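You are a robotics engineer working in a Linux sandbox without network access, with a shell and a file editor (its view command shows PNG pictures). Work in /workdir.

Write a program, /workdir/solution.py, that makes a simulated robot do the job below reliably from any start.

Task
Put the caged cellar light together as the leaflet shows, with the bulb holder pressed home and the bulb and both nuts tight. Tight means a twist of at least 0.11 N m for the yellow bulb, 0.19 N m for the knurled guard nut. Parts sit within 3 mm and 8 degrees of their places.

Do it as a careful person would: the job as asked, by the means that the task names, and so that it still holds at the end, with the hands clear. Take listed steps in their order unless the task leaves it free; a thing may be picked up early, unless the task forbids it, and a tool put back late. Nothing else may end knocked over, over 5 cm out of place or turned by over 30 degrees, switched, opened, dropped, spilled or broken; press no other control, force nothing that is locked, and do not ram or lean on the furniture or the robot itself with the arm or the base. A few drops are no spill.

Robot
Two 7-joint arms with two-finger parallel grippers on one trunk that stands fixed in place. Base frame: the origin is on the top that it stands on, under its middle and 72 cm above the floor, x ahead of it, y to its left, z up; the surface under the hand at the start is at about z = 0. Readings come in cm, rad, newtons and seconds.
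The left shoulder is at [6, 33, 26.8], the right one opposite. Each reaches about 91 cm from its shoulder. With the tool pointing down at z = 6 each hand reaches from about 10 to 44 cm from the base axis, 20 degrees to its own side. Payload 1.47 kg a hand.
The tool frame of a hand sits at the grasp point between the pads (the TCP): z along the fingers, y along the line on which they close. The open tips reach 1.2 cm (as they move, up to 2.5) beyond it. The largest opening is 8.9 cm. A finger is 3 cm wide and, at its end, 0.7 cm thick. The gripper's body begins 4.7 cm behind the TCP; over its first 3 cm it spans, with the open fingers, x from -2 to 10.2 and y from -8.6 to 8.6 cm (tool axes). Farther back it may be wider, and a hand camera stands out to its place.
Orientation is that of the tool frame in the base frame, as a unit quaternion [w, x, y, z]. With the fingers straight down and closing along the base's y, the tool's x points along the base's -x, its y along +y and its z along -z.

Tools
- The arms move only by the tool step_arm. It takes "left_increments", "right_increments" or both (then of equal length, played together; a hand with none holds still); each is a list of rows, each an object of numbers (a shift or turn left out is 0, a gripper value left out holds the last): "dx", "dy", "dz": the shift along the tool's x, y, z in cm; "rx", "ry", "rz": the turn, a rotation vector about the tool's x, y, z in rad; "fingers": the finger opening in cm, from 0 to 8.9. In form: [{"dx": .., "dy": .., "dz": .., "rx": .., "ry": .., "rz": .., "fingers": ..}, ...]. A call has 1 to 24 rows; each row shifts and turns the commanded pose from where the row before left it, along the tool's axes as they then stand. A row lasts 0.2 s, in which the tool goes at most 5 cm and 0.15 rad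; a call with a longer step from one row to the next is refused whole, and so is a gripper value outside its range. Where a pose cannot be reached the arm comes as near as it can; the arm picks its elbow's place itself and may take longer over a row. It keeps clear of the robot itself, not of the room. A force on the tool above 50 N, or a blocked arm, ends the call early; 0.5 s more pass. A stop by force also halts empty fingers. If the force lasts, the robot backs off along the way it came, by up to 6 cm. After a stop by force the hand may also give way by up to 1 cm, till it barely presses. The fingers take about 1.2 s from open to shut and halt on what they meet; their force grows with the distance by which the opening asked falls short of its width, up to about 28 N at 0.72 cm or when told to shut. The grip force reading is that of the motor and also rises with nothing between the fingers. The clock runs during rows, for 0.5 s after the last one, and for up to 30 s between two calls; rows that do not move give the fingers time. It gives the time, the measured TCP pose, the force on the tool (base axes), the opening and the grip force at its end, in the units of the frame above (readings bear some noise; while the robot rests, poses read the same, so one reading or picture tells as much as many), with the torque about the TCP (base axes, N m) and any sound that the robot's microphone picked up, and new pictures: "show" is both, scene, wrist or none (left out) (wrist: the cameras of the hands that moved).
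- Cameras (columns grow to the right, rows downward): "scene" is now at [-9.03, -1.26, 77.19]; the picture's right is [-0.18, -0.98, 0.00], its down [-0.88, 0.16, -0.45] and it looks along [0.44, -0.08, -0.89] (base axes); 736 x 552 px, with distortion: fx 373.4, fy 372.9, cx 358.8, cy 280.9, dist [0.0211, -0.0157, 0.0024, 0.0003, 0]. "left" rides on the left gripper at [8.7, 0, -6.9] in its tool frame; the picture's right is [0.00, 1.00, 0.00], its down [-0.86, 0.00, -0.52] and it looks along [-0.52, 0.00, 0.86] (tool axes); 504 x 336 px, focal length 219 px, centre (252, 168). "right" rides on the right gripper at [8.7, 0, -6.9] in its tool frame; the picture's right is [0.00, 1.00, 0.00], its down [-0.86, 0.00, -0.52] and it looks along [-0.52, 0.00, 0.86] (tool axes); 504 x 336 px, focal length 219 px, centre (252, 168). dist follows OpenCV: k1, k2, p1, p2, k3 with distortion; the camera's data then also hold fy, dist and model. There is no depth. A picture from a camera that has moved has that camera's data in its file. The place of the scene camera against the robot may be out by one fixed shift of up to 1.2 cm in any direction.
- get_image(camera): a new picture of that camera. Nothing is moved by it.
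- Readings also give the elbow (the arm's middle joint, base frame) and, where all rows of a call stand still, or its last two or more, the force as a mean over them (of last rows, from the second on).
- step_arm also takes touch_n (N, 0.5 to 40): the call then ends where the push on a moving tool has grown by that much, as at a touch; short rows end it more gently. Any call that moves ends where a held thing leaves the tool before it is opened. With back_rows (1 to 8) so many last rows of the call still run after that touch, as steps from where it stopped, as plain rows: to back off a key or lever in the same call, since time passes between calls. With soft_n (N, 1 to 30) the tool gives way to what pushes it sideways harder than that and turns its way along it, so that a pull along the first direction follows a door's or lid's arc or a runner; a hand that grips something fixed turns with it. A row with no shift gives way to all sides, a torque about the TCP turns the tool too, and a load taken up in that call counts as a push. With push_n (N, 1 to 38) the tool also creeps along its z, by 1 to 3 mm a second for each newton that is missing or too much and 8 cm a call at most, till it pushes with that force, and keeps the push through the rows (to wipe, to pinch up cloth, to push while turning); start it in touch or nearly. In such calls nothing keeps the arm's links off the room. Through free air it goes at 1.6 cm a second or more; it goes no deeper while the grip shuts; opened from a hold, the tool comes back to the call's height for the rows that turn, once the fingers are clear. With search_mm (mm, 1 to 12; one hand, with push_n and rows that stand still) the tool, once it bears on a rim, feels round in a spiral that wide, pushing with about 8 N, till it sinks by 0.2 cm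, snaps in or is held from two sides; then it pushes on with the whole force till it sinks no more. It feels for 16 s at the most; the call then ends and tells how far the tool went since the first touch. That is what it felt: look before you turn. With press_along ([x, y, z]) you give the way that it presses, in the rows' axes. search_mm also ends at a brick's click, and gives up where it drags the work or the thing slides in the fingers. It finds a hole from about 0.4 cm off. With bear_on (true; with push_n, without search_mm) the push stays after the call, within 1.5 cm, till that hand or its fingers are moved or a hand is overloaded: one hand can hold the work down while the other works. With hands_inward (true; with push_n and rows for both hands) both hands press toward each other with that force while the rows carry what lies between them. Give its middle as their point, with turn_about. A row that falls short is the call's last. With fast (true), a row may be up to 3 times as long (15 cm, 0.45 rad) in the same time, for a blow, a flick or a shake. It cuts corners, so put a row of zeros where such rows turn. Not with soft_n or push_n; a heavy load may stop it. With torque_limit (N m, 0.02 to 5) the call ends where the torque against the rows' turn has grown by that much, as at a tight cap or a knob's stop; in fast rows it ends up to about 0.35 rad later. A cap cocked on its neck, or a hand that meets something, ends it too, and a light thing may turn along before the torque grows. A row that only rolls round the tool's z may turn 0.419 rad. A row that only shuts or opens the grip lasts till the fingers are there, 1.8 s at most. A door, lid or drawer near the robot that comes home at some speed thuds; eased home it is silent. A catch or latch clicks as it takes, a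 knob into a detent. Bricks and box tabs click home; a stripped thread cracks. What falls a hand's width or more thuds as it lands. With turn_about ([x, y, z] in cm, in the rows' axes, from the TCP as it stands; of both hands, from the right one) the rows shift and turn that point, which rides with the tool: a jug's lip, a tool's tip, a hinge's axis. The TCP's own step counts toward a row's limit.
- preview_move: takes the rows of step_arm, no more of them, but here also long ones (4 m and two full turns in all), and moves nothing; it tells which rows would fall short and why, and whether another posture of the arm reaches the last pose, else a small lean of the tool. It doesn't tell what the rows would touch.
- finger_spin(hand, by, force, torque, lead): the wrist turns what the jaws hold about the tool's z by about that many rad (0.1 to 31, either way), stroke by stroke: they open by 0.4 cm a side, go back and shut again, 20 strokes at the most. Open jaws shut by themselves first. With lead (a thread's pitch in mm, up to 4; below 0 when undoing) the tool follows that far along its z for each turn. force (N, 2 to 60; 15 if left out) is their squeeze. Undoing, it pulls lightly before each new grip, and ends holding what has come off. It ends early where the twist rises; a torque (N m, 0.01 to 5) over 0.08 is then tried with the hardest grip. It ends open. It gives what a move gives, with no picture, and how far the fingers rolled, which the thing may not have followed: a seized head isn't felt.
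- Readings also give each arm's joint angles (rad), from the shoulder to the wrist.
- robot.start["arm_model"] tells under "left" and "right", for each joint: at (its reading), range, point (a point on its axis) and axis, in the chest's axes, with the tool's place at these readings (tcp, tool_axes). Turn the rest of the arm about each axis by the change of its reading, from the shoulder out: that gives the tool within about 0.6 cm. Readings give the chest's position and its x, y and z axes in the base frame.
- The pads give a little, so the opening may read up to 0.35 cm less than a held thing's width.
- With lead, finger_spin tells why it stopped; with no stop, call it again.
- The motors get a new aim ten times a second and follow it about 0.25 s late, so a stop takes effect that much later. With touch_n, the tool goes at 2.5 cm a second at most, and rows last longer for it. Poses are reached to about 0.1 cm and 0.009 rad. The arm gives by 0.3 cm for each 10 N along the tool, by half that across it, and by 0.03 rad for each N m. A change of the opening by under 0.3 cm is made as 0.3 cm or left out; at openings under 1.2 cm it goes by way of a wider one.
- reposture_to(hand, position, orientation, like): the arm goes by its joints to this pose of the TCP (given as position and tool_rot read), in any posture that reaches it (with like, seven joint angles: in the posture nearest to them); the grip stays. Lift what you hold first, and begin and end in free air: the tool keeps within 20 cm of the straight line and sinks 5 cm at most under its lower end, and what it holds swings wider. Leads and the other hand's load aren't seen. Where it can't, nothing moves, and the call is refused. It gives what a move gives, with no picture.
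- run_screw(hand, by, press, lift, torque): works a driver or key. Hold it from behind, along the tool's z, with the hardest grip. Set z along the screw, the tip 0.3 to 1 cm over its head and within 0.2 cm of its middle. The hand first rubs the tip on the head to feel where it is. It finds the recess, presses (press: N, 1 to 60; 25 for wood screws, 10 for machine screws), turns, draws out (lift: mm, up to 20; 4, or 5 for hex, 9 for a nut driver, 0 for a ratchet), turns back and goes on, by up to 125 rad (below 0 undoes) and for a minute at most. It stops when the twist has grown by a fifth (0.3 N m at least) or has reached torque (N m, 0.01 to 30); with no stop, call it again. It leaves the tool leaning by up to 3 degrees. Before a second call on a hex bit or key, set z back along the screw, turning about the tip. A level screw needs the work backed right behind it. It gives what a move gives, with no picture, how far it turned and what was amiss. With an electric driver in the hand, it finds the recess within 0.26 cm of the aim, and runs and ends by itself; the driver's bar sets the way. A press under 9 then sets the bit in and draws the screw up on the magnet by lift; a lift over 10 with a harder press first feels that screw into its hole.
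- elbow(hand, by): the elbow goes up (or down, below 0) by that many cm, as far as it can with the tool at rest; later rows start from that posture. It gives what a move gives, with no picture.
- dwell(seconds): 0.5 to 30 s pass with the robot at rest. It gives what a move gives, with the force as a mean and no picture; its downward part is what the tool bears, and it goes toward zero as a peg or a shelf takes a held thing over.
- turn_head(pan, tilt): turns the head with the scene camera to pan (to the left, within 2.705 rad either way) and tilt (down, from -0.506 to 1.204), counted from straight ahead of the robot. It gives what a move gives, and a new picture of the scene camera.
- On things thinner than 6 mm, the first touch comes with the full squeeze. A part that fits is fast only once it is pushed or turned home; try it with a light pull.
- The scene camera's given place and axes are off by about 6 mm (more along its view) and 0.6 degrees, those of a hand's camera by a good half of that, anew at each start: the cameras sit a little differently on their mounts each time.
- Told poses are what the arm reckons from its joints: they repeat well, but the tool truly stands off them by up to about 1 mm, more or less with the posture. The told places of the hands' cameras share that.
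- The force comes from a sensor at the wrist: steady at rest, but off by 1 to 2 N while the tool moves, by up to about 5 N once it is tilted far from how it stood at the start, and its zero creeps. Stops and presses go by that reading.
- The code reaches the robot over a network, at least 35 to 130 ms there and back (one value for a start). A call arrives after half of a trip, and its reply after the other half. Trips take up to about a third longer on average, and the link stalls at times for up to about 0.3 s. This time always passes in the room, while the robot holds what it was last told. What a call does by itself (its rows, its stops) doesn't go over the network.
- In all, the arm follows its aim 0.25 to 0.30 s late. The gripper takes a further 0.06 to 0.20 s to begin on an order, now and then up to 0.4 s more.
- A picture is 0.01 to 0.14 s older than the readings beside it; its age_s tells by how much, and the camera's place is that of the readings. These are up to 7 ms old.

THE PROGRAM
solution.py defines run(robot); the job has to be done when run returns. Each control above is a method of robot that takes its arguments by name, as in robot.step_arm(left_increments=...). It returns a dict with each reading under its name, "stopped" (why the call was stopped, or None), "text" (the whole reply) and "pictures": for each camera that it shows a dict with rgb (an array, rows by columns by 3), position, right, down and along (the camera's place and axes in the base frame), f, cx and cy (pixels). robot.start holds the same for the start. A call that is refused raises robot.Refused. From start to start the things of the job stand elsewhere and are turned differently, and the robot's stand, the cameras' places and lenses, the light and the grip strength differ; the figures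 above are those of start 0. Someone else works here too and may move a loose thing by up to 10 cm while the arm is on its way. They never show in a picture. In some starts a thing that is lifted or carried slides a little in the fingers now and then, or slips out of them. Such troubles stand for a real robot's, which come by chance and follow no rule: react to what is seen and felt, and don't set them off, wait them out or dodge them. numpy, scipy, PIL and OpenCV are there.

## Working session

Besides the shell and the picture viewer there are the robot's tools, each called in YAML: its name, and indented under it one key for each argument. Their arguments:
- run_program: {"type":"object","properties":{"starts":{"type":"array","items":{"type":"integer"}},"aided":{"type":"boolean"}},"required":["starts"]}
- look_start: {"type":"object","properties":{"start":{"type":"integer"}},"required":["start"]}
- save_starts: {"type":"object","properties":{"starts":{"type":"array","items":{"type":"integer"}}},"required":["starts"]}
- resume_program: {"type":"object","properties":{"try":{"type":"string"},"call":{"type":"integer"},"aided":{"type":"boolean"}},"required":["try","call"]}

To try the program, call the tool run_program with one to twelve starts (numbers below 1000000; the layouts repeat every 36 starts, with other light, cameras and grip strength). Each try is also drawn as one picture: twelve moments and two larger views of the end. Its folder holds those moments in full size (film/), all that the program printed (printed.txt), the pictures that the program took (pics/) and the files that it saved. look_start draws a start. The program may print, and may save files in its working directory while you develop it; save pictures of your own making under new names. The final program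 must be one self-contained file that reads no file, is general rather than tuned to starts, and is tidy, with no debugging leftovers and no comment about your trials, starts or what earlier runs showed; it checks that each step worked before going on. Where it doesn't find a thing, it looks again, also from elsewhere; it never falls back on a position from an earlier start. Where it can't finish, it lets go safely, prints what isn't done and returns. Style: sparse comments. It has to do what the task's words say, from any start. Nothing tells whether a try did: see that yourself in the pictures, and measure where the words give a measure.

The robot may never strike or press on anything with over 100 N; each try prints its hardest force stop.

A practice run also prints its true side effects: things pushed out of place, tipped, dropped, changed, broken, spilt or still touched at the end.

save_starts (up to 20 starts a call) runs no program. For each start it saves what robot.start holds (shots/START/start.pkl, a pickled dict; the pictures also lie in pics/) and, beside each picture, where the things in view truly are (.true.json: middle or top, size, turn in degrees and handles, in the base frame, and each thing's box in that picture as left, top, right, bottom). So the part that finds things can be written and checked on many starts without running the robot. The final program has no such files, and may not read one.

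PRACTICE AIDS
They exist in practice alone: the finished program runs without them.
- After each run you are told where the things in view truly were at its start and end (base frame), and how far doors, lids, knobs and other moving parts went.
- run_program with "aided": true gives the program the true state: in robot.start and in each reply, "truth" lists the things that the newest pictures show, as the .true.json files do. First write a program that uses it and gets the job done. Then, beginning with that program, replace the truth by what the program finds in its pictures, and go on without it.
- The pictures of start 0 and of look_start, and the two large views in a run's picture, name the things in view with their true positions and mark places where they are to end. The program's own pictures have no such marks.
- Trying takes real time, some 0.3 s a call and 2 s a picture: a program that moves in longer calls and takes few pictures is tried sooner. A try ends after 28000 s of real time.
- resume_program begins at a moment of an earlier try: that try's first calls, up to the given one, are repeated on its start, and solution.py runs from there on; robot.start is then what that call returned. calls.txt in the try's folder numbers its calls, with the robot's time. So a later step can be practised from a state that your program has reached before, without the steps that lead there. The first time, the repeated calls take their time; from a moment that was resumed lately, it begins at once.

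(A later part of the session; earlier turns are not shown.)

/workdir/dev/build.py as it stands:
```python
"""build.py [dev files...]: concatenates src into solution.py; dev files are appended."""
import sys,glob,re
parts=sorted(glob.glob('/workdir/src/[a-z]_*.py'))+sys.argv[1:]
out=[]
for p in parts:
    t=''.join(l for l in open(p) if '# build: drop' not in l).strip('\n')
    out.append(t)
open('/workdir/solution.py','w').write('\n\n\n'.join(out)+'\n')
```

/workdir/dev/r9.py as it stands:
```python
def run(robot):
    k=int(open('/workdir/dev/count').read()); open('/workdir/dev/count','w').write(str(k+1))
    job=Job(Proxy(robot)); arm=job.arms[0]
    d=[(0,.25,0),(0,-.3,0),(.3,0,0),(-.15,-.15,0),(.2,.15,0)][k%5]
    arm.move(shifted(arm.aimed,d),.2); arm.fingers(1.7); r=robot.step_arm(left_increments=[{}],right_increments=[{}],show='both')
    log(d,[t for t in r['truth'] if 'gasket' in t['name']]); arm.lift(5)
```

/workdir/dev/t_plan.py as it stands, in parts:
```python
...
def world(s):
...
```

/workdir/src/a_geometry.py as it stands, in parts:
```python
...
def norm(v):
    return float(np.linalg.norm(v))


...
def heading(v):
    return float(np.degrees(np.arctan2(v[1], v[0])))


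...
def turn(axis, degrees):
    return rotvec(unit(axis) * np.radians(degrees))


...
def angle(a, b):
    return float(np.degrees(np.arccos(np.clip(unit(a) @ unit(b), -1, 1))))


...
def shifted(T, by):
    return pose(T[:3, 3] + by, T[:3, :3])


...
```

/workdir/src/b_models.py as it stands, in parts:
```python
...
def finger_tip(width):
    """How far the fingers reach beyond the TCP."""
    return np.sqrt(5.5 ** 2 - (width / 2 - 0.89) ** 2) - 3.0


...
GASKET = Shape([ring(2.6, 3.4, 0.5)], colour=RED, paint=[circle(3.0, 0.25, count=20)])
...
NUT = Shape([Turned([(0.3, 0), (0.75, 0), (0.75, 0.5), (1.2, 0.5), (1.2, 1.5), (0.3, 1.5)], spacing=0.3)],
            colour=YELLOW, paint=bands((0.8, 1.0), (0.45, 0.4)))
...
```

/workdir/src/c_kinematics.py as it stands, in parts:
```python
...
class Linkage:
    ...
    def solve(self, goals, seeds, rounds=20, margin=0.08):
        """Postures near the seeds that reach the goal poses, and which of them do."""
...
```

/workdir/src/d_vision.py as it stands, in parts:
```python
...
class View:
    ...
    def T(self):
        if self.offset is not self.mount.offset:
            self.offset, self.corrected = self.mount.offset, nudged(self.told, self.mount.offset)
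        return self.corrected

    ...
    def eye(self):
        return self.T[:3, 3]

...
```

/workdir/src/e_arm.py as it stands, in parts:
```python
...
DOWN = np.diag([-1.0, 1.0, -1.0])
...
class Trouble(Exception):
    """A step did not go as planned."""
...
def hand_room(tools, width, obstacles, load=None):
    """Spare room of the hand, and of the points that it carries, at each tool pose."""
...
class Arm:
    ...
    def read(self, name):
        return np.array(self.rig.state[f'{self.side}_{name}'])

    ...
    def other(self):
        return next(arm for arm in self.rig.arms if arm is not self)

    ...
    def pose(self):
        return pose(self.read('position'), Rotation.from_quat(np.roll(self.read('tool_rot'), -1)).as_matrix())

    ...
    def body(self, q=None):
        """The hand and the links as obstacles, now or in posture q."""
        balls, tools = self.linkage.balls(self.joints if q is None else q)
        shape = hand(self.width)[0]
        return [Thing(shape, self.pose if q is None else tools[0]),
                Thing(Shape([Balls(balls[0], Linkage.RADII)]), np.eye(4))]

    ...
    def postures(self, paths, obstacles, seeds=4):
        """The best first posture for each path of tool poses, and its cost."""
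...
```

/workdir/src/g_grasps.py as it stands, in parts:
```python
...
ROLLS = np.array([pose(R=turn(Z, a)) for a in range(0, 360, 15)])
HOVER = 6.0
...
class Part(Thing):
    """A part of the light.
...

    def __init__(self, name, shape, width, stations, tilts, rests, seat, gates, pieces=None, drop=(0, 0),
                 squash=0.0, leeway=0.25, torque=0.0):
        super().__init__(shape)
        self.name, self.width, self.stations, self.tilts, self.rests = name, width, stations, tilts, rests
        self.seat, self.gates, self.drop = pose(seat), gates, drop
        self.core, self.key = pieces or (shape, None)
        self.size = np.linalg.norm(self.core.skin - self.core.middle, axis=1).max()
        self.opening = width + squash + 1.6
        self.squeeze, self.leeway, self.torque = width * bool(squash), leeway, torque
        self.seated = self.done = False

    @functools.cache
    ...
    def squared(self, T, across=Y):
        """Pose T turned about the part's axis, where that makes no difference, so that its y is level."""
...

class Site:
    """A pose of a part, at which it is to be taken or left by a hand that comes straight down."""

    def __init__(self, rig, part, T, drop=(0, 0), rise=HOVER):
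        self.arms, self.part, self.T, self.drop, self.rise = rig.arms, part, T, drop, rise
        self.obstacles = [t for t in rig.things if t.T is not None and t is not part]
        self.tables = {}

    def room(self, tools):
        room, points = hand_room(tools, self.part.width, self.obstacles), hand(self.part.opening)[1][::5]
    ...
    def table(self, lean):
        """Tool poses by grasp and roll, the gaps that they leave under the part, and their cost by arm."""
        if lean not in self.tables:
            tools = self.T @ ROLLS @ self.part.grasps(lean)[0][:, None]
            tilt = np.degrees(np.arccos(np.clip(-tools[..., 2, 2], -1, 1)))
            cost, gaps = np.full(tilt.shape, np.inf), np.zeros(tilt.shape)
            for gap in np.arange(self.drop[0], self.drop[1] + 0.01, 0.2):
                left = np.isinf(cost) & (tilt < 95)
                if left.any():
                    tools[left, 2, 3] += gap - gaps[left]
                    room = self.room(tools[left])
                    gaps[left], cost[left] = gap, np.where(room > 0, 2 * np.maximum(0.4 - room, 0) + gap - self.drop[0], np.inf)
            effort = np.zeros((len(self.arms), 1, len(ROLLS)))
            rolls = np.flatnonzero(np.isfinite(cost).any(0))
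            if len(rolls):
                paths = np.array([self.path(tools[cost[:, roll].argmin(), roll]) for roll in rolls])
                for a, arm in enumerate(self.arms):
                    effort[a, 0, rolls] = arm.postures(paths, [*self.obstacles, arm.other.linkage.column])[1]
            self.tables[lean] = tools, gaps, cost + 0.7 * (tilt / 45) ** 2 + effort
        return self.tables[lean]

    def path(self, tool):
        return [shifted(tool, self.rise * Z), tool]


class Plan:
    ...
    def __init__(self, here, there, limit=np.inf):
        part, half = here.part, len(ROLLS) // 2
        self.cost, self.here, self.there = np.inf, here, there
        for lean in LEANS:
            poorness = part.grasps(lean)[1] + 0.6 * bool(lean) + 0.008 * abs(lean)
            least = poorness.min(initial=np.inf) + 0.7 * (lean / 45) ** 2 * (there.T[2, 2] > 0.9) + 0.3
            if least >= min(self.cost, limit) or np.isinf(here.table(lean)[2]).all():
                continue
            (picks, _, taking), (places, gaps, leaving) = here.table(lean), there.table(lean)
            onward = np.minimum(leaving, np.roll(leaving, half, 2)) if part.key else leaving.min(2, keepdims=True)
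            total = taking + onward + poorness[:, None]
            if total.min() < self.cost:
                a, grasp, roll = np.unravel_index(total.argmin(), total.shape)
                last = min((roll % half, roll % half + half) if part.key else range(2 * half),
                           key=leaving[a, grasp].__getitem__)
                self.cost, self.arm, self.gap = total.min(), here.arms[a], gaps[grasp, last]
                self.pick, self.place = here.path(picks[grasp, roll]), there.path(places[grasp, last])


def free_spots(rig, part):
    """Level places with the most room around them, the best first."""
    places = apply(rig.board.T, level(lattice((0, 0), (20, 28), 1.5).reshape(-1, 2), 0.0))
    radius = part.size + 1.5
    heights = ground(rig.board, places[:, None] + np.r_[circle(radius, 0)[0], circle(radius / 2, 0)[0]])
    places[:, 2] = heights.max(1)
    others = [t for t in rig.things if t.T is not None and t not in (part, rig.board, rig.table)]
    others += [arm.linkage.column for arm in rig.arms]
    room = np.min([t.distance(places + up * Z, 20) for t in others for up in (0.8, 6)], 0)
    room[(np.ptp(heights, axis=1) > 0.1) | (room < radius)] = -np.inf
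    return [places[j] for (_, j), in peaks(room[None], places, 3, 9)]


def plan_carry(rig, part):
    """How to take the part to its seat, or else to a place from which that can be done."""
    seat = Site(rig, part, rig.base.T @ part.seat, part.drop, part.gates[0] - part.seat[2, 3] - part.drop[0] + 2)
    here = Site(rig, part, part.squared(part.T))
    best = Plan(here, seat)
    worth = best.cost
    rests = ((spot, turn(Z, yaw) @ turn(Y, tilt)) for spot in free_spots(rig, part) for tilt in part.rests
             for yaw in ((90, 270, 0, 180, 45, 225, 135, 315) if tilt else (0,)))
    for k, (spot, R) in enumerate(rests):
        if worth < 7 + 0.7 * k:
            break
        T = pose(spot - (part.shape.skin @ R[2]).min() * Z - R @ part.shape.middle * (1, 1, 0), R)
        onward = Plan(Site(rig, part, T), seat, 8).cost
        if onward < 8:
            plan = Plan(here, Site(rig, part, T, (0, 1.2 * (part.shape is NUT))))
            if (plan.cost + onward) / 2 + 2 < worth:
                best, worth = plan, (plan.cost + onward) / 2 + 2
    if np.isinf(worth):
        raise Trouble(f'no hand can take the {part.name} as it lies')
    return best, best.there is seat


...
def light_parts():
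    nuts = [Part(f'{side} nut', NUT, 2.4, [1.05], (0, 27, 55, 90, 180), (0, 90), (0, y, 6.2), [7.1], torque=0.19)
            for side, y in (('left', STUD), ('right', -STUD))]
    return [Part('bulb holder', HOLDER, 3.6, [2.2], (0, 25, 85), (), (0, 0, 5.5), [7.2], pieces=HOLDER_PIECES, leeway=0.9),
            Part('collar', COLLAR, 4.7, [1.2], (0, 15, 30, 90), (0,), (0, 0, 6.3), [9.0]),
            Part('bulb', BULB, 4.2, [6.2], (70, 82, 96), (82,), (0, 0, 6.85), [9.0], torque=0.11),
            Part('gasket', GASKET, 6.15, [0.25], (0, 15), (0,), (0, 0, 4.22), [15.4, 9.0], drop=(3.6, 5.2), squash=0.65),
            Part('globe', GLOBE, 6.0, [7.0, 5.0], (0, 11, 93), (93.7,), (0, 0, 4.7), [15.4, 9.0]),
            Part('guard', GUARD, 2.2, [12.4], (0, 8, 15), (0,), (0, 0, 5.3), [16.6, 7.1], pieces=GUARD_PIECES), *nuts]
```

```bash
cd /workdir; cat dev/t_plan.py dev/t_ref.py src/c_kinematics.py; echo 0 > dev/count; sed -i 's/d=\[.*\]\[k%5\]/d=[(0,-.16,0),(0,.12,0),(.16,-.05,0),(-.12,-.08,0),(0,-.08,0)][k%5]/; s/log(d,/log(d,arm.pose[:3,3],/' dev/r9.py; python dev/build.py dev/hooks.py dev/r9.py
```

```text
from t_ref import *
from g_grasps import *
NAMES=dict(zip(['porcelain bulb holder','copper collar','yellow bulb','globe gasket','glass globe','wire guard'],range(6)))
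def world(s):
    rig,first,views,tr,board,base,others=setup(s); ps=light_parts(); k=6
    for n,t in refs(s):
        if n in NAMES: ps[NAMES[n]].T=t.T
        else: ps[k].T=t.T; k+=1
    ps[0].T=pose(ps[0].T[:3,3])
    lf=[t for t in pickle.load(open(f'/workdir/dev/cache/leaf{s}.pkl','rb'))]
    rig.table=rig.things[0]; rig.board,rig.base=board,base
    rig.things+=[board,base,Thing(SURROUNDINGS,board.T),Thing(LEAFLET,lf[0]),*ps]
    return rig,ps
if __name__=='__main__':
  for s in map(int,sys.argv[1:]):
    rig,ps=world(s); txt=[]; t0=time.time()
    for p in ps:
        for _ in range(3):
            try: pl,final=plan_carry(rig,p)
            except Trouble as e: txt.append(p.name[:4]+' NONE'); break
            txt.append('%s %s%d/%d c%.1f%s'%(p.name[:4],pl.arm.side[0],angle(-pl.pick[1][:3,2],Z),angle(-pl.place[1][:3,2],Z),pl.cost,' g%.1f'%pl.gap if pl.gap else '')+('' if final else ' ->'))
            if final: break
            p.T=pl.there.T
        p.T=rig.base.T@p.seat
        if p.name=='bulb': p.T=shifted(p.T,(0,0,-.48))
    print(s,' | '.join(txt),'%.0fs'%(time.time()-t0),flush=True)
from data import *
CAGE=Shape([rod(1.1,11.4,13)],GUARD.bodies[2:],[circle(3.13,.4,count=30)],[Wires([circle(3.55,z,count=24) for z in(4,8.1)],0.13)])
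from g_grasps import *
SH={'copper collar':COLLAR,'yellow bulb':BULB,'glass globe':GLOBE,'wire guard':GUARD,'knurled guard nut':NUT,'globe gasket':GASKET,'porcelain bulb holder':HOLDER}
def setup(s):
    rig,first,views,tr=load(s); cal=pickle.load(open(f'/workdir/dev/cache/cal{s}.pkl','rb'))
    for a,o in zip(rig.arms,cal[2]): a.mount.offset=o
    board,base=Thing(BOARD,cal[0]),Thing(BASE,cal[1]); others=rig.things+[board,base]+[a.linkage.column for a in rig.arms]
    return rig,first,views,tr,board,base,others
def refs(s): return [(n,Thing(SH[n],T)) for n,T in pickle.load(open(f'/workdir/dev/cache/ref{s}.pkl','rb'))]
if __name__=='__main__':
  for s in map(int,sys.argv[1:]):
    rig,first,views,tr,board,base,others=setup(s); out=[]; txt=[]
    for name,shape in SH.items():
        for u in tr.get(name,[]):
            c=np.array(u['centre']); tilt=u['tilt']; cand=[]
            places=c+np.array(list(itertools.product((-.3,0,.3),repeat=3)))
            sights=[v.shows(places+(0,0,1),others) for v in views]
            for az in (range(0,360,10 if shape is not GUARD else 30) if tilt>1 else [0]):
                for sp in (range(0,180,6) if shape is GUARD else [0]):
                    R=turn(Z,az)@turn(Y,tilt)@turn(Z,sp); S=sweep(shape,R,places,views,sights,2); cand.append((S.max(),R,places[S.argmax()]))
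            res=[]
            for sc,R,p in sorted(cand,key=lambda c:-c[0])[:4]:
                t=Thing(shape,pose(p-R@shape.middle,R)); fit([Unknown(t,(.2,.2,.15,.1,.1,.1))],views,others,(3,3,2,2)); res.append((agreement(t,views,others),t))
            a,t=max(res,key=lambda r:r[0]); out.append((name,t.T)); txt.append('%s %.2f e%.1f t%d/%d'%(name[-5:],a,norm(t.middle-c),angle(t.axis,Z),tilt))
    pickle.dump(out,open(f'cache/ref{s}.pkl','wb')); print(s,' | '.join(txt),flush=True)
from b_models import *  # build: drop


class Linkage:
    """Kinematics of one arm, for many postures at once."""
    RADII = np.array([6.3, 6.3, 6.5, 7.5, 6.0, 5.5, 5.5, 5.5, 6.8, 4.8, 4.8, 5.3])

    def __init__(self, model, chest):
        self.rest, self.range = np.array(model['at']), np.array(model['range'])
        self.points, self.axes = apply(chest, model['point']), unit(np.array(model['axis']) @ chest[:3, :3].T)
        u, _, v = np.linalg.svd(np.array(model['tool_axes']).T)
        self.tool = chest @ pose(model['tcp'], u @ v)
        self.cross = np.array([np.cross(np.eye(3), a) for a in self.axes])
        self.shoulder = self.points[1]
        self.column = Thing(Shape([rod(6.5, 0, self.shoulder[2] + 6)]), pose(self.shoulder * (1, 1, 0)))
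        rng = np.random.default_rng(0)
        stock = rng.uniform((0, -1.3, -1.1, 0.3, -2.7, -1.3, 0), (0, 1.3, 1.1, 3.0, 2.7, 2.7, 0), (30000, 7))
        T = self.chain(stock)[2]
        self.stock = stock[(T[:, 2, 2] < 0.3) & (T[:, 2, 3] > -3) & (T[:, 2, 3] < 50)]
        self.stock_bearings, self.stock_keys = self.keys(self.chain(self.stock)[2])

    def chain(self, q):
        """Joint points, joint axes and tool poses for postures q."""
        a = (np.atleast_2d(q) - self.rest)[..., None, None]
        turns = np.eye(3) + np.sin(a) * self.cross + (1 - np.cos(a)) * (self.cross @ self.cross)
        points, axes = np.empty((2, len(a), 7, 3))
        R, p = turns[:, 0], self.points[0]
        points[:, 0], axes[:, 0] = p, self.axes[0]
        for k in range(1, 7):
            p = p + R @ (self.points[k] - self.points[k - 1])
            points[:, k], axes[:, k] = p, R @ self.axes[k]
            R = R @ turns[:, k]
        return points, axes, poses(p + R @ (self.tool[:3, 3] - self.points[6]), R @ self.tool[:3, :3])

    def balls(self, q):
        """Centres of the spheres that cover the links, and the tool poses."""
        points, axes, T = self.chain(q)
        shoulder, top, elbow, wrist = points[:, 1], points[:, 2], points[:, 3], points[:, 5]
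        forearm = axes[:, 4] * np.sum(axes[:, 4] * (wrist - elbow), 1, keepdims=True)
        return np.stack([*(shoulder + s * (top - shoulder) for s in (0.3, 0.6, 0.85)), elbow,
                         *(wrist - s * forearm for s in (0.8, 0.6, 0.4, 0.2, 0)),
                         *(T[:, :3, 3] - back * T[:, :3, 2] for back in (26, 21.5, 17.5))], 1), T

    def keys(self, T):
        """The bearing of each pose from the shoulder, and what is left of the pose without it and the roll."""
        p, z = T[:, :3, 3] - 20 * T[:, :3, 2] - self.shoulder, T[:, :3, 2]
        bearing = np.arctan2(p[:, 1], p[:, 0])
        c, s = np.cos(bearing), np.sin(bearing)
        return bearing, np.c_[np.hypot(p[:, 0], p[:, 1]) / 20, p[:, 2] / 20,
                              c * z[:, 0] + s * z[:, 1], c * z[:, 1] - s * z[:, 0], z[:, 2]]

    def seeds(self, goals, count):
        """For each goal, postures that nearly reach it."""
        bearings, keys = self.keys(goals)
        gaps = (self.stock_keys ** 2).sum(1) - 2 * keys @ self.stock_keys.T
        nearest = np.argpartition(gaps, count, 1)[:, :count]
        q = self.stock[nearest]
        q[..., 0] = wrapped((bearings[:, None] - self.stock_bearings[nearest]) * self.axes[0, 2])
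        q, goals = q.reshape(-1, 7), np.repeat(goals, count, 0)
        _, axes, T = self.chain(q)
        now, wanted = T[:, :3, 0], goals[:, :3, 0]
        q[:, 6] = np.arctan2(np.sum(np.cross(now, wanted) * axes[:, 6], 1), np.sum(now * wanted, 1))
        return np.clip(q, *self.range.T).reshape(-1, count, 7)

    def solve(self, goals, seeds, rounds=20, margin=0.08):
        """Postures near the seeds that reach the goal poses, and which of them do."""
        q = np.array(np.atleast_2d(seeds), float)
        goals = np.broadcast_to(goals, (len(q), 4, 4))
        low, high = self.range[:, 0] + margin, self.range[:, 1] - margin
        done, live = np.zeros(len(q), bool), np.arange(len(q))
        while len(live) and rounds:
            rounds -= 1
            points, axes, T = self.chain(q[live])
            miss = np.c_[(goals[live, :3, 3] - T[:, :3, 3]) / 30,
                         Rotation.from_matrix(goals[live, :3, :3] @ T[:, :3, :3].transpose(0, 2, 1)).as_rotvec()]
            size = np.linalg.norm(miss, axis=1)
            far = size > 5e-4
            done[live[~far]] = True
            live, miss, size = live[far], miss[far], size[far]
            J = np.concatenate([np.cross(axes, T[:, None, :3, 3] - points) / 30, axes], 2)[far]
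            free = np.clip(np.minimum(q[live] - low, high - q[live]) / 0.4, 0.03, 1)[..., None]
            A = J.transpose(0, 2, 1) @ (J * free) + (1e-4 + 0.02 * size ** 2)[:, None, None] * np.eye(6)
            step = (J * free @ np.linalg.solve(A, miss[..., None]))[..., 0]
            step *= 0.7 / np.abs(step).max(1, keepdims=True, initial=0.7)
            q[live] = np.clip(q[live] + step, low, high)
        return q, done

    def strain(self, q):
        """How awkward the postures are: joints near their ends, the elbow low or swung out."""
        spare = np.minimum(q - self.range[:, 0], self.range[:, 1] - q)
        return 5 * (np.maximum(0.55 - spare, 0) ** 2).sum(-1) + 0.25 * q[:, 1] ** 2 + 0.15 * q[:, 2] ** 2
```

resume_program:
  try: "runs/031_start21"
  call: 222
  aided: true

```text
start 21: the program ran to its end; ended at 451 s after 4 calls; force stops 0; side effects: none; picture: runs/035_start21/film.png
truly, at the start (base frame, cm): copper collar middle [43.6, -23.5, 0.8], turned 114.0 degrees; globe gasket middle [26.2, 13.8, 2.3], turned -90.0 degrees; glass globe middle [16.4, -1.9, 5.6], turned 15.0 degrees; wire guard middle [36.0, 9.0, 7.7], turned -90.0 degrees; porcelain bulb holder middle [36.2, -26.0, 4.2], turned -90.0 degrees; yellow bulb middle [43.1, -37.7, 1.7], turned 40.0 degrees; knurled guard nut middle [22.6, -42.7, 0.8], turned -17.0 degrees; knurled guard nut middle [37.4, -40.5, 2.0], turned 155.0 degrees; light base middle [31.8, -11.0, 3.9], turned -90.0 degrees; light parts board middle [31.2, -11.0, 1.6], turned -90.0 degrees; cellar light leaflet middle [59.5, -6.8, 13.3], turned -90.0 degrees
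truly, at the end (base frame, cm): copper collar middle [31.3, -11.1, 7.1], turned -160.0 degrees; globe gasket middle [31.3, -11.5, 7.2], turned -92.0 degrees; glass globe middle [16.4, -1.9, 5.6], turned 15.0 degrees; wire guard middle [36.1, 8.8, 7.7], turned -90.0 degrees; porcelain bulb holder middle [31.3, -11.1, 6.5], turned -93.0 degrees; yellow bulb middle [31.3, -11.1, 10.5], turned -64.0 degrees; knurled guard nut middle [37.5, -40.7, 2.0], turned 155.0 degrees; light base middle [31.9, -11.1, 3.9], turned -93.0 degrees; light parts board middle [31.3, -11.2, 1.6], turned -90.0 degrees; cellar light leaflet middle [59.5, -6.8, 13.3], turned -90.0 degrees
```

resume_program:
  try: "runs/031_start21"
  call: 222
  aided: true

```text
start 21: the program ran to its end; ended at 451 s after 4 calls; force stops 0; side effects: none; picture: runs/036_start21/film.png
truly, at the start (base frame, cm): copper collar middle [43.6, -23.5, 0.8], turned 114.0 degrees; globe gasket middle [26.2, 13.8, 2.3], turned -90.0 degrees; glass globe middle [16.4, -1.9, 5.6], turned 15.0 degrees; wire guard middle [36.0, 9.0, 7.7], turned -90.0 degrees; porcelain bulb holder middle [36.2, -26.0, 4.2], turned -90.0 degrees; yellow bulb middle [43.1, -37.7, 1.7], turned 40.0 degrees; knurled guard nut middle [22.6, -42.7, 0.8], turned -17.0 degrees; knurled guard nut middle [37.4, -40.5, 2.0], turned 155.0 degrees; light base middle [31.8, -11.0, 3.9], turned -90.0 degrees; light parts board middle [31.2, -11.0, 1.6], turned -90.0 degrees; cellar light leaflet middle [59.5, -6.8, 13.3], turned -90.0 degrees
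truly, at the end (base frame, cm): copper collar middle [31.3, -11.1, 7.1], turned -160.0 degrees; globe gasket middle [31.3, -10.9, 7.1], turned -89.0 degrees; glass globe middle [16.4, -1.9, 5.6], turned 15.0 degrees; wire guard middle [36.1, 8.8, 7.7], turned -90.0 degrees; porcelain bulb holder middle [31.3, -11.1, 6.5], turned -93.0 degrees; yellow bulb middle [31.3, -11.1, 10.5], turned -64.0 degrees; knurled guard nut middle [37.5, -40.7, 2.0], turned 155.0 degrees; light base middle [31.9, -11.1, 3.9], turned -93.0 degrees; light parts board middle [31.3, -11.2, 1.6], turned -90.0 degrees; cellar light leaflet middle [59.5, -6.8, 13.3], turned -90.0 degrees
```

resume_program:
  try: "runs/031_start21"
  call: 222
  aided: true

```text
start 21: the program ran to its end; ended at 451 s after 4 calls; force stops 0; side effects: none; picture: runs/037_start21/film.png
truly, at the start (base frame, cm): copper collar middle [43.6, -23.5, 0.8], turned 114.0 degrees; globe gasket middle [26.2, 13.8, 2.3], turned -90.0 degrees; glass globe middle [16.4, -1.9, 5.6], turned 15.0 degrees; wire guard middle [36.0, 9.0, 7.7], turned -90.0 degrees; porcelain bulb holder middle [36.2, -26.0, 4.2], turned -90.0 degrees; yellow bulb middle [43.1, -37.7, 1.7], turned 40.0 degrees; knurled guard nut middle [22.6, -42.7, 0.8], turned -17.0 degrees; knurled guard nut middle [37.4, -40.5, 2.0], turned 155.0 degrees; light base middle [31.8, -11.0, 3.9], turned -90.0 degrees; light parts board middle [31.2, -11.0, 1.6], turned -90.0 degrees; cellar light leaflet middle [59.5, -6.8, 13.3], turned -90.0 degrees
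truly, at the end (base frame, cm): copper collar middle [31.3, -11.2, 7.1], turned -161.0 degrees; globe gasket middle [31.1, -11.2, 5.3], turned -84.0 degrees; glass globe middle [16.4, -1.9, 5.6], turned 15.0 degrees; wire guard middle [36.1, 8.8, 7.7], turned -90.0 degrees; porcelain bulb holder middle [31.3, -11.1, 6.5], turned -93.0 degrees; yellow bulb middle [31.3, -11.1, 10.5], turned -64.0 degrees; knurled guard nut middle [37.5, -40.7, 2.0], turned 155.0 degrees; light base middle [31.9, -11.1, 3.9], turned -93.0 degrees; light parts board middle [31.3, -11.2, 1.6], turned -90.0 degrees; cellar light leaflet middle [59.5, -6.8, 13.3], turned -90.0 degrees
```

```bash
cd /workdir && grep -h gasket runs/03[5-7]*/log.txt
```

```text
(0, -0.16, 0) [ 31.37 -14.    16.95] [{'name': 'globe gasket', 'centre': [31.3, -11.5, 7.2], 'size': [6.8, 6.8, 0.5], 'yaw': -92.0, 'tilt': 33, 'foot_top_z': [4.9, 9.5]}]
(0, 0.12, 0) [ 31.34 -13.65  16.97] [{'name': 'globe gasket', 'centre': [31.3, -10.9, 7.1], 'size': [6.8, 6.8, 0.5], 'yaw': -89.0, 'tilt': 29, 'foot_top_z': [5.1, 9.0]}]
(0.16, -0.05, 0) [ 31.54 -13.81  16.97] [{'name': 'globe gasket', 'centre': [31.1, -11.2, 5.3], 'size': [6.8, 6.8, 0.5], 'yaw': -84.0, 'tilt': 15, 'foot_top_z': [4.0, 6.7]}]
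```

```bash
cd /workdir; cat > dev/t_face.py <<'E'
from t_plan import *
for s in map(int,sys.argv[1:]):
    rig,ps=world(s); t0=time.time()
    for p in ps[:3]: p.T=rig.base.T@p.seat
    ps[2].T=shifted(ps[2].T,(0,0,-.48)); ps[3].T=None
    obs=[t for t in rig.things if t.T is not None]; b=rig.base.T[:3,3]; txt=[]
    for beta in (0,8,15):
        for low in (5.2,6.9):
            opts=[]
            for az in range(0,360,10):
                for flip in (0,180):
                    R=np.c_[Y,-Z,-X]@turn(Z,flip)
                    g=pose((2.75+finger_tip(.5),0,.25),R)
                    tool=pose(b+low*Z,turn(Z,az)@turn(Y,-beta))@g
                    opts.append([shifted(tool,(17-low)*Z),shifted(tool,5*Z),tool])
            opts=np.array(opts); room=np.min([hand_room(opts[:,k],.8,obs) for k in range(3)],0); ok=room>-0.02
            r=[]
            for arm in rig.arms:
                c=arm.postures(opts[ok],[*obs,arm.other.linkage.column],8)[1] if ok.any() else np.array([np.inf])
                r.append('%s%d'%(arm.side[0],np.isfinite(c).sum()))
            txt.append('b%d z%.1f h%d %s'%(beta,low,ok.sum(),''.join(r)))
    print(s,b[:2].round(),' | '.join(txt),flush=True)
E
export OMP_NUM_THREADS=1 OPENBLAS_NUM_THREADS=1; cd dev; python -c "
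import numpy as np; X,Y,Z=np.eye(3); print(np.linalg.det(np.c_[Y,-Z,-X]))"; (python t_face.py $(seq 0 17) > /tmp/a.txt &  python t_face.py $(seq 18 35) > /tmp/b.txt; wait); cat /tmp/a.txt /tmp/b.txt
```

```text
1.0
0 [ 31. -16.] b0 z5.2 h0 l0r0 | b0 z6.9 h33 l0r1 | b8 z5.2 h0 l0r0 | b8 z6.9 h46 l4r6 | b15 z5.2 h0 l0r0 | b15 z6.9 h60 l8r20
1 [ 31. -11.] b0 z5.2 h0 l0r0 | b0 z6.9 h34 l6r6 | b8 z5.2 h0 l0r0 | b8 z6.9 h37 l6r9 | b15 z5.2 h0 l0r0 | b15 z6.9 h42 l8r16
2 [ 31. -11.] b0 z5.2 h0 l0r0 | b0 z6.9 h32 l1r1 | b8 z5.2 h0 l0r0 | b8 z6.9 h33 l2r3 | b15 z5.2 h0 l0r0 | b15 z6.9 h40 l4r12
3 [31. -6.] b0 z5.2 h0 l0r0 | b0 z6.9 h34 l8r9 | b8 z5.2 h0 l0r0 | b8 z6.9 h37 l10r13 | b15 z5.2 h0 l0r0 | b15 z6.9 h41 l9r19
4 [ 31. -21.] b0 z5.2 h0 l0r0 | b0 z6.9 h21 l0r4 | b8 z5.2 h0 l0r0 | b8 z6.9 h29 l2r6 | b15 z5.2 h0 l0r0 | b15 z6.9 h34 l2r11
5 [ 31. -11.] b0 z5.2 h0 l0r0 | b0 z6.9 h22 l1r2 | b8 z5.2 h0 l0r0 | b8 z6.9 h31 l2r2 | b15 z5.2 h0 l0r0 | b15 z6.9 h44 l6r10
6 [ 26. -11.] b0 z5.2 h0 l0r0 | b0 z6.9 h14 l2r2 | b8 z5.2 h0 l0r0 | b8 z6.9 h17 l4r5 | b15 z5.2 h0 l0r0 | b15 z6.9 h31 l4r12
7 [ 31. -11.] b0 z5.2 h0 l0r0 | b0 z6.9 h26 l4r7 | b8 z5.2 h0 l0r0 | b8 z6.9 h31 l8r11 | b15 z5.2 h0 l0r0 | b15 z6.9 h46 l10r17
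8 [26. -6.] b0 z5.2 h0 l0r0 | b0 z6.9 h27 l0r0 | b8 z5.2 h0 l0r0 | b8 z6.9 h29 l1r2 | b15 z5.2 h0 l0r0 | b15 z6.9 h36 l2r11
9 [ 31. -11.] b0 z5.2 h0 l0r0 | b0 z6.9 h22 l5r5 | b8 z5.2 h0 l0r0 | b8 z6.9 h25 l7r8 | b15 z5.2 h0 l0r0 | b15 z6.9 h30 l7r15
10 [26. -6.] b0 z5.2 h0 l0r0 | b0 z6.9 h18 l2r5 | b8 z5.2 h0 l0r0 | b8 z6.9 h18 l5r6 | b15 z5.2 h0 l0r0 | b15 z6.9 h22 l5r11
11 [ 31. -11.] b0 z5.2 h0 l0r0 | b0 z6.9 h22 l4r4 | b8 z5.2 h0 l0r0 | b8 z6.9 h28 l3r6 | b15 z5.2 h0 l0r0 | b15 z6.9 h38 l5r13
12 [26. -6.] b0 z5.2 h0 l0r0 | b0 z6.9 h28 l0r2 | b8 z5.2 h0 l0r0 | b8 z6.9 h29 l2r3 | b15 z5.2 h0 l0r0 | b15 z6.9 h34 l2r11
13 [ 31. -11.] b0 z5.2 h0 l0r0 | b0 z6.9 h27 l2r2 | b8 z5.2 h0 l0r0 | b8 z6.9 h33 l2r4 | b15 z5.2 h0 l0r0 | b15 z6.9 h44 l6r10
14 [26. -6.] b0 z5.2 h0 l0r0 | b0 z6.9 h26 l2r4 | b8 z5.2 h0 l0r0 | b8 z6.9 h26 l3r6 | b15 z5.2 h0 l0r0 | b15 z6.9 h31 l6r15
15 [ 31. -11.] b0 z5.2 h0 l0r0 | b0 z6.9 h13 l3r3 | b8 z5.2 h0 l0r0 | b8 z6.9 h25 l4r7 | b15 z5.2 h0 l0r0 | b15 z6.9 h36 l6r12
16 [26. -6.] b0 z5.2 h0 l0r0 | b0 z6.9 h9 l2r5 | b8 z5.2 h0 l0r0 | b8 z6.9 h18 l5r6 | b15 z5.2 h0 l0r0 | b15 z6.9 h24 l6r14
17 [ 31. -11.] b0 z5.2 h0 l0r0 | b0 z6.9 h11 l2r1 | b8 z5.2 h0 l0r0 | b8 z6.9 h22 l3r3 | b15 z5.2 h0 l0r0 | b15 z6.9 h38 l4r12
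18 [ 31. -11.] b0 z5.2 h0 l0r0 | b0 z6.9 h24 l2r2 | b8 z5.2 h0 l0r0 | b8 z6.9 h33 l4r5 | b15 z5.2 h0 l0r0 | b15 z6.9 h44 l5r15
19 [ 31. -11.] b0 z5.2 h0 l0r0 | b0 z6.9 h34 l4r4 | b8 z5.2 h0 l0r0 | b8 z6.9 h35 l4r9 | b15 z5.2 h0 l0r0 | b15 z6.9 h40 l7r16
20 [ 31. -11.] b0 z5.2 h0 l0r0 | b0 z6.9 h23 l2r2 | b8 z5.2 h0 l0r0 | b8 z6.9 h33 l3r4 | b15 z5.2 h0 l0r0 | b15 z6.9 h42 l6r11
21 [ 31. -11.] b0 z5.2 h0 l0r0 | b0 z6.9 h19 l1r1 | b8 z5.2 h0 l0r0 | b8 z6.9 h30 l1r2 | b15 z5.2 h0 l0r0 | b15 z6.9 h35 l1r7
22 [26. -6.] b0 z5.2 h0 l0r0 | b0 z6.9 h36 l0r1 | b8 z5.2 h0 l0r0 | b8 z6.9 h38 l3r4 | b15 z5.2 h0 l0r0 | b15 z6.9 h46 l6r16
23 [ 31. -11.] b0 z5.2 h0 l0r0 | b0 z6.9 h24 l2r1 | b8 z5.2 h0 l0r0 | b8 z6.9 h36 l4r6 | b15 z5.2 h0 l0r0 | b15 z6.9 h46 l6r13
24 [26. -6.] b0 z5.2 h0 l0r0 | b0 z6.9 h28 l0r1 | b8 z5.2 h0 l0r0 | b8 z6.9 h35 l2r2 | b15 z5.2 h0 l0r0 | b15 z6.9 h40 l4r13
25 [ 31. -11.] b0 z5.2 h0 l0r0 | b0 z6.9 h26 l0r2 | b8 z5.2 h0 l0r0 | b8 z6.9 h39 l4r5 | b15 z5.2 h0 l0r0 | b15 z6.9 h49 l6r13
26 [26. -6.] b0 z5.2 h0 l0r0 | b0 z6.9 h26 l0r0 | b8 z5.2 h0 l0r0 | b8 z6.9 h38 l1r4 | b15 z5.2 h0 l0r0 | b15 z6.9 h43 l5r14
27 [ 31. -21.] b0 z5.2 h0 l0r0 | b0 z6.9 h15 l0r4 | b8 z5.2 h0 l0r0 | b8 z6.9 h23 l3r5 | b15 z5.2 h0 l0r0 | b15 z6.9 h33 l3r10
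28 [26. -6.] b0 z5.2 h0 l0r0 | b0 z6.9 h31 l0r1 | b8 z5.2 h0 l0r0 | b8 z6.9 h33 l4r4 | b15 z5.2 h0 l0r0 | b15 z6.9 h48 l6r16
29 [ 31. -11.] b0 z5.2 h0 l0r0 | b0 z6.9 h27 l4r4 | b8 z5.2 h0 l0r0 | b8 z6.9 h32 l3r6 | b15 z5.2 h0 l0r0 | b15 z6.9 h42 l7r15
30 [ 31. -11.] b0 z5.2 h0 l0r0 | b0 z6.9 h26 l2r1 | b8 z5.2 h0 l0r0 | b8 z6.9 h29 l2r2 | b15 z5.2 h0 l0r0 | b15 z6.9 h34 l2r9
31 [ 31. -16.] b0 z5.2 h0 l0r0 | b0 z6.9 h28 l2r4 | b8 z5.2 h0 l0r0 | b8 z6.9 h39 l3r10 | b15 z5.2 h0 l0r0 | b15 z6.9 h49 l6r18
32 [ 31. -11.] b0 z5.2 h0 l0r0 | b0 z6.9 h27 l1r1 | b8 z5.2 h0 l0r0 | b8 z6.9 h29 l1r3 | b15 z5.2 h0 l0r0 | b15 z6.9 h37 l4r13
33 [ 31. -16.] b0 z5.2 h0 l0r0 | b0 z6.9 h34 l1r3 | b8 z5.2 h0 l0r0 | b8 z6.9 h37 l1r7 | b15 z5.2 h0 l0r0 | b15 z6.9 h42 l5r16
34 [ 31. -31.] b0 z5.2 h0 l0r0 | b0 z6.9 h36 l8r11 | b8 z5.2 h0 l0r0 | b8 z6.9 h39 l6r13 | b15 z5.2 h0 l0r0 | b15 z6.9 h44 l6r20
35 [31. -6.] b0 z5.2 h0 l0r0 | b0 z6.9 h21 l4r4 | b8 z5.2 h0 l0r0 | b8 z6.9 h31 l4r7 | b15 z5.2 h0 l0r0 | b15 z6.9 h36 l4r14
```

```bash
cd /workdir && python - <<'E'
import re
s=open('src/g_grasps.py').read()
s=s.replace('''    def __init__(self, name, shape, width, stations, tilts, rests, seat, gates, pieces=None, drop=(0, 0),
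                 squash=0.0, leeway=0.25, torque=0.0):
        super().__init__(shape)
        self.name, self.width, self.stations, self.tilts, self.rests = name, width, stations, tilts, rests
        self.seat, self.gates, self.drop = pose(seat), gates, drop
        self.core, self.key = pieces or (shape, None)
        self.size = np.linalg.norm(self.core.skin - self.core.middle, axis=1).max()
        self.opening = width + squash + 1.6
        self.squeeze, self.leeway, self.torque = width * bool(squash), leeway, torque
        self.seated = self.done = False
''','''    def __init__(self, name, shape, width, stations, tilts, rests, seat, gates, pieces=None, leeway=0.25, torque=0.0):
        super().__init__(shape)
        self.name, self.width, self.stations, self.tilts, self.rests = name, width, stations, tilts, rests
        self.seat, self.gates, self.leeway, self.torque = pose(seat), gates, leeway, torque
        self.core, self.key = pieces or (shape, None)
        self.size = np.linalg.norm(self.core.skin - self.core.middle, axis=1).max()
        self.opening = width + 1.6
        self.seated = self.done = False
''')
s=s.replace('''class Site:
''','''class Gasket(Part):
    """A ring that gives when gripped across. It is picked by its WALL, but passes the bulb only held by its FACES."""
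    THICKNESS = 0.5
    WALL = np.array([pose((0, 2.76, finger_tip(1.3)), DOWN @ turn(Z, a)) for a in (0, 180)])
    FACES = np.array([pose((2.75 + finger_tip(0.5), 0, 0.25), np.c_[Y, -Z, -X] @ turn(Z, a)) for a in (0, 180)])

    def grasps(self, lean):
        return self.WALL, np.zeros(len(self.WALL))


class Site:
''')
s=s.replace('''    def __init__(self, rig, part, T, drop=(0, 0), rise=HOVER):
        self.arms, self.part, self.T, self.drop, self.rise = rig.arms, part, T, drop, rise''','''    def __init__(self, rig, part, T, drop=0.0, rise=HOVER):
        self.arms, self.part, self.T, self.drop, self.rise = rig.arms, part, T, drop, rise''')
s=s.replace("np.arange(self.drop[0], self.drop[1] + 0.01, 0.2)","np.arange(0, self.drop + 0.01, 0.2)").replace(" + gap - self.drop[0], np.inf)"," + gap, np.inf)")
s=s.replace("        self.cost, self.here, self.there = np.inf, here, there\n","        self.cost, self.here, self.there, self.axis, self.away = np.inf, here, there, Z, there.rise * Z\n")
s=s.replace('''def free_spots(''','''def backed(tool, by):
    return tool @ pose(-by * Z)


class Handover:
    """The best way for one arm to pick the gasket and pass it to the other, which lowers it from the side."""

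    def __init__(self, rig, part):
        self.cost, self.here = np.inf, Site(rig, part, shifted(part.squared(part.T), 0.15 * Z))
        seat, obstacles = (rig.base.T @ part.seat)[:3, 3], self.here.obstacles
        for tilt, rim in itertools.product((8, 11, 14, 18), (2.0, 2.4, 2.9)):
            poorness, gap = 0.35 * (tilt - 8) + 2 * (rim - 2), rim - 2.6 * np.sin(np.radians(tilt))
            if poorness + 2 > self.cost:
                continue
            rings = [pose(seat + gap * Z, turn(Z, bearing) @ turn(Y, -tilt)) for bearing in range(0, 360, 8)]
            tools = (np.array(rings)[:, None] @ part.FACES).reshape(-1, 4, 4)
            paths = np.array([[backed(shifted(tool, 17 * Z), 3), *(shifted(tool, up * Z) for up in (17, 10, 4, 0)),
                               backed(tool, 2.5), shifted(backed(tool, 2.5), 10 * Z)] for tool in tools])
            room = np.min([hand_room(paths[:, k], 1.3, obstacles) for k in range(paths.shape[1])], 0)
            free = np.flatnonzero(room > -0.05)
            for arm in rig.arms if len(free) else ():
                q, cost = arm.postures(paths[free], [*obstacles, arm.other.linkage.column], 8)
                for k in np.argsort(cost):
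                    if poorness + cost[k] + 1 < self.cost:
                        ring = rings[free[k] // 2]
                        self.consider(arm, q[k], paths[free[k]], shifted(ring, 17 * Z), gap, poorness + cost[k])
        if np.isinf(self.cost):
            raise Trouble('the hands find no way to bring the gasket to its seat')

    def consider(self, arm, q, path, ring, gap, cost):
        picks, _, taking = self.here.table(0)
        taking = taking[self.here.arms.index(arm.other)]
        offers = ring @ ROLLS[3:10] @ self.here.part.WALL[:, None]
        paths = np.array([[backed(tool, 4), tool] for tool in offers.reshape(-1, 4, 4)])
        obstacles = [*self.here.obstacles, arm.linkage.column, *arm.body(arm.linkage.solve(path[1], q)[0][0])]
        efforts = arm.other.postures(paths, obstacles)[1] + np.where(hand_room(paths[:, 1], 3, obstacles) > 0.5, 0, np.inf)
        total = cost + 0.5 * (efforts.reshape(2, -1) + taking.min(1, keepdims=True) + 0.2 * np.abs(np.arange(-3, 4)))
        if total.min() < self.cost:
            grasp, roll = np.unravel_index(total.argmin(), total.shape)
            self.cost, self.giver, self.arm, self.gap, self.ring = total.min(), arm.other, arm, gap, ring
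            self.pick, self.offer = self.here.path(picks[grasp, taking[grasp].argmin()]), paths[total.argmin()]
            self.place, self.axis, self.away = path, ring[:3, 2], path[5, :3, 3] - path[4, :3, 3]


def free_spots(''')
s=s.replace("seat = Site(rig, part, rig.base.T @ part.seat, part.drop, part.gates[0] - part.seat[2, 3] - part.drop[0] + 2)","seat = Site(rig, part, rig.base.T @ part.seat, rise=part.gates[0] - part.seat[2, 3] + 2)")
s=s.replace("Site(rig, part, T, (0, 1.2 * (part.shape is NUT)))","Site(rig, part, T, 1.2 * (part.shape is NUT))")
s=s.replace("Part('gasket', GASKET, 6.15, [0.25], (0, 15), (0,), (0, 0, 4.22), [15.4, 9.0], drop=(3.6, 5.2), squash=0.65),","Gasket('gasket', GASKET, 1.28, [0.25], (0, 15, 32), (50,), (0, 0, 4.22), [15.6, 9.2]),")
open('src/g_grasps.py','w').write(s)
E
cat > dev/t_hand.py <<'E'
from t_plan import *
for s in map(int,sys.argv[1:]):
    rig,ps=world(s); t0=time.time()
    for p in ps[:3]: p.T=rig.base.T@p.seat
    ps[2].T=shifted(ps[2].T,(0,0,-.48))
    try: h=Handover(rig,ps[3]); print(s,h.arm.side,'cost %.1f tilt %.0f gap %.2f bearing %.0f cam %.0f'%(h.cost,angle(h.axis,Z),h.gap,heading(h.away),heading(h.place[1][:3,0])),'%.0fs'%(time.time()-t0),flush=True)
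    except Trouble as e: print(s,e)
E
export OMP_NUM_THREADS=1 OPENBLAS_NUM_THREADS=1; cd dev; (python t_hand.py $(seq 0 17) > /tmp/a.txt &  python t_hand.py $(seq 18 35) > /tmp/b.txt; wait); paste /tmp/a.txt /tmp/b.txt
```

```text
0 right cost 1.5 tilt 8 gap 1.64 bearing 112 cam 22 2s	18 left cost 1.3 tilt 8 gap 1.64 bearing 40 cam -50 2s
1 left cost 1.4 tilt 8 gap 1.64 bearing 136 cam 46 2s	19 left cost 1.4 tilt 8 gap 1.64 bearing 136 cam 46 2s
2 left cost 1.8 tilt 8 gap 1.64 bearing 112 cam 22 2s	20 left cost 0.9 tilt 8 gap 1.64 bearing 48 cam -42 2s
3 left cost 1.6 tilt 8 gap 1.64 bearing 144 cam 54 2s	21 right cost 2.6 tilt 8 gap 1.64 bearing -176 cam -86 2s
4 right cost 1.7 tilt 8 gap 1.64 bearing -112 cam -22 2s	22 right cost 2.8 tilt 8 gap 1.64 bearing -168 cam -78 4s
5 left cost 1.3 tilt 8 gap 1.64 bearing 48 cam -42 1s	23 left cost 1.2 tilt 8 gap 1.64 bearing 48 cam -42 2s
6 left cost 1.5 tilt 8 gap 1.64 bearing 128 cam 38 2s	24 right cost 2.7 tilt 8 gap 1.64 bearing -168 cam -78 2s
7 left cost 1.4 tilt 8 gap 1.64 bearing 136 cam 46 2s	25 left cost 1.5 tilt 8 gap 1.64 bearing 40 cam -50 2s
8 right cost 2.8 tilt 8 gap 1.64 bearing -168 cam -78 2s	26 right cost 2.4 tilt 8 gap 1.64 bearing -40 cam -130 2s
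9 left cost 0.8 tilt 8 gap 1.64 bearing 48 cam -42 2s	27 left cost 1.5 tilt 8 gap 1.64 bearing 48 cam 138 2s
10 left cost 2.3 tilt 8 gap 1.64 bearing 136 cam 46 2s	28 right cost 2.5 tilt 8 gap 1.64 bearing -168 cam -78 1s
11 left cost 1.4 tilt 8 gap 1.64 bearing 136 cam 46 1s	29 left cost 1.3 tilt 8 gap 1.64 bearing 48 cam -42 2s
12 right cost 3.6 tilt 8 gap 2.54 bearing -48 cam 42 5s	30 left cost 1.2 tilt 8 gap 1.64 bearing 48 cam -42 2s
13 left cost 1.6 tilt 8 gap 1.64 bearing -160 cam 110 1s	31 left cost 1.3 tilt 8 gap 1.64 bearing 128 cam 38 2s
14 left cost 2.2 tilt 8 gap 1.64 bearing 136 cam 46 1s	32 right cost 1.3 tilt 8 gap 1.64 bearing 120 cam 30 2s
15 left cost 1.4 tilt 8 gap 1.64 bearing 136 cam 46 1s	33 right cost 1.1 tilt 8 gap 1.64 bearing 120 cam 30 2s
16 left cost 2.2 tilt 8 gap 1.64 bearing 136 cam 46 2s	34 right cost 0.9 tilt 8 gap 1.64 bearing -112 cam 158 3s
17 left cost 1.6 tilt 8 gap 1.64 bearing -160 cam 110 2s	35 right cost 1.7 tilt 8 gap 1.64 bearing 128 cam 38 2s
```

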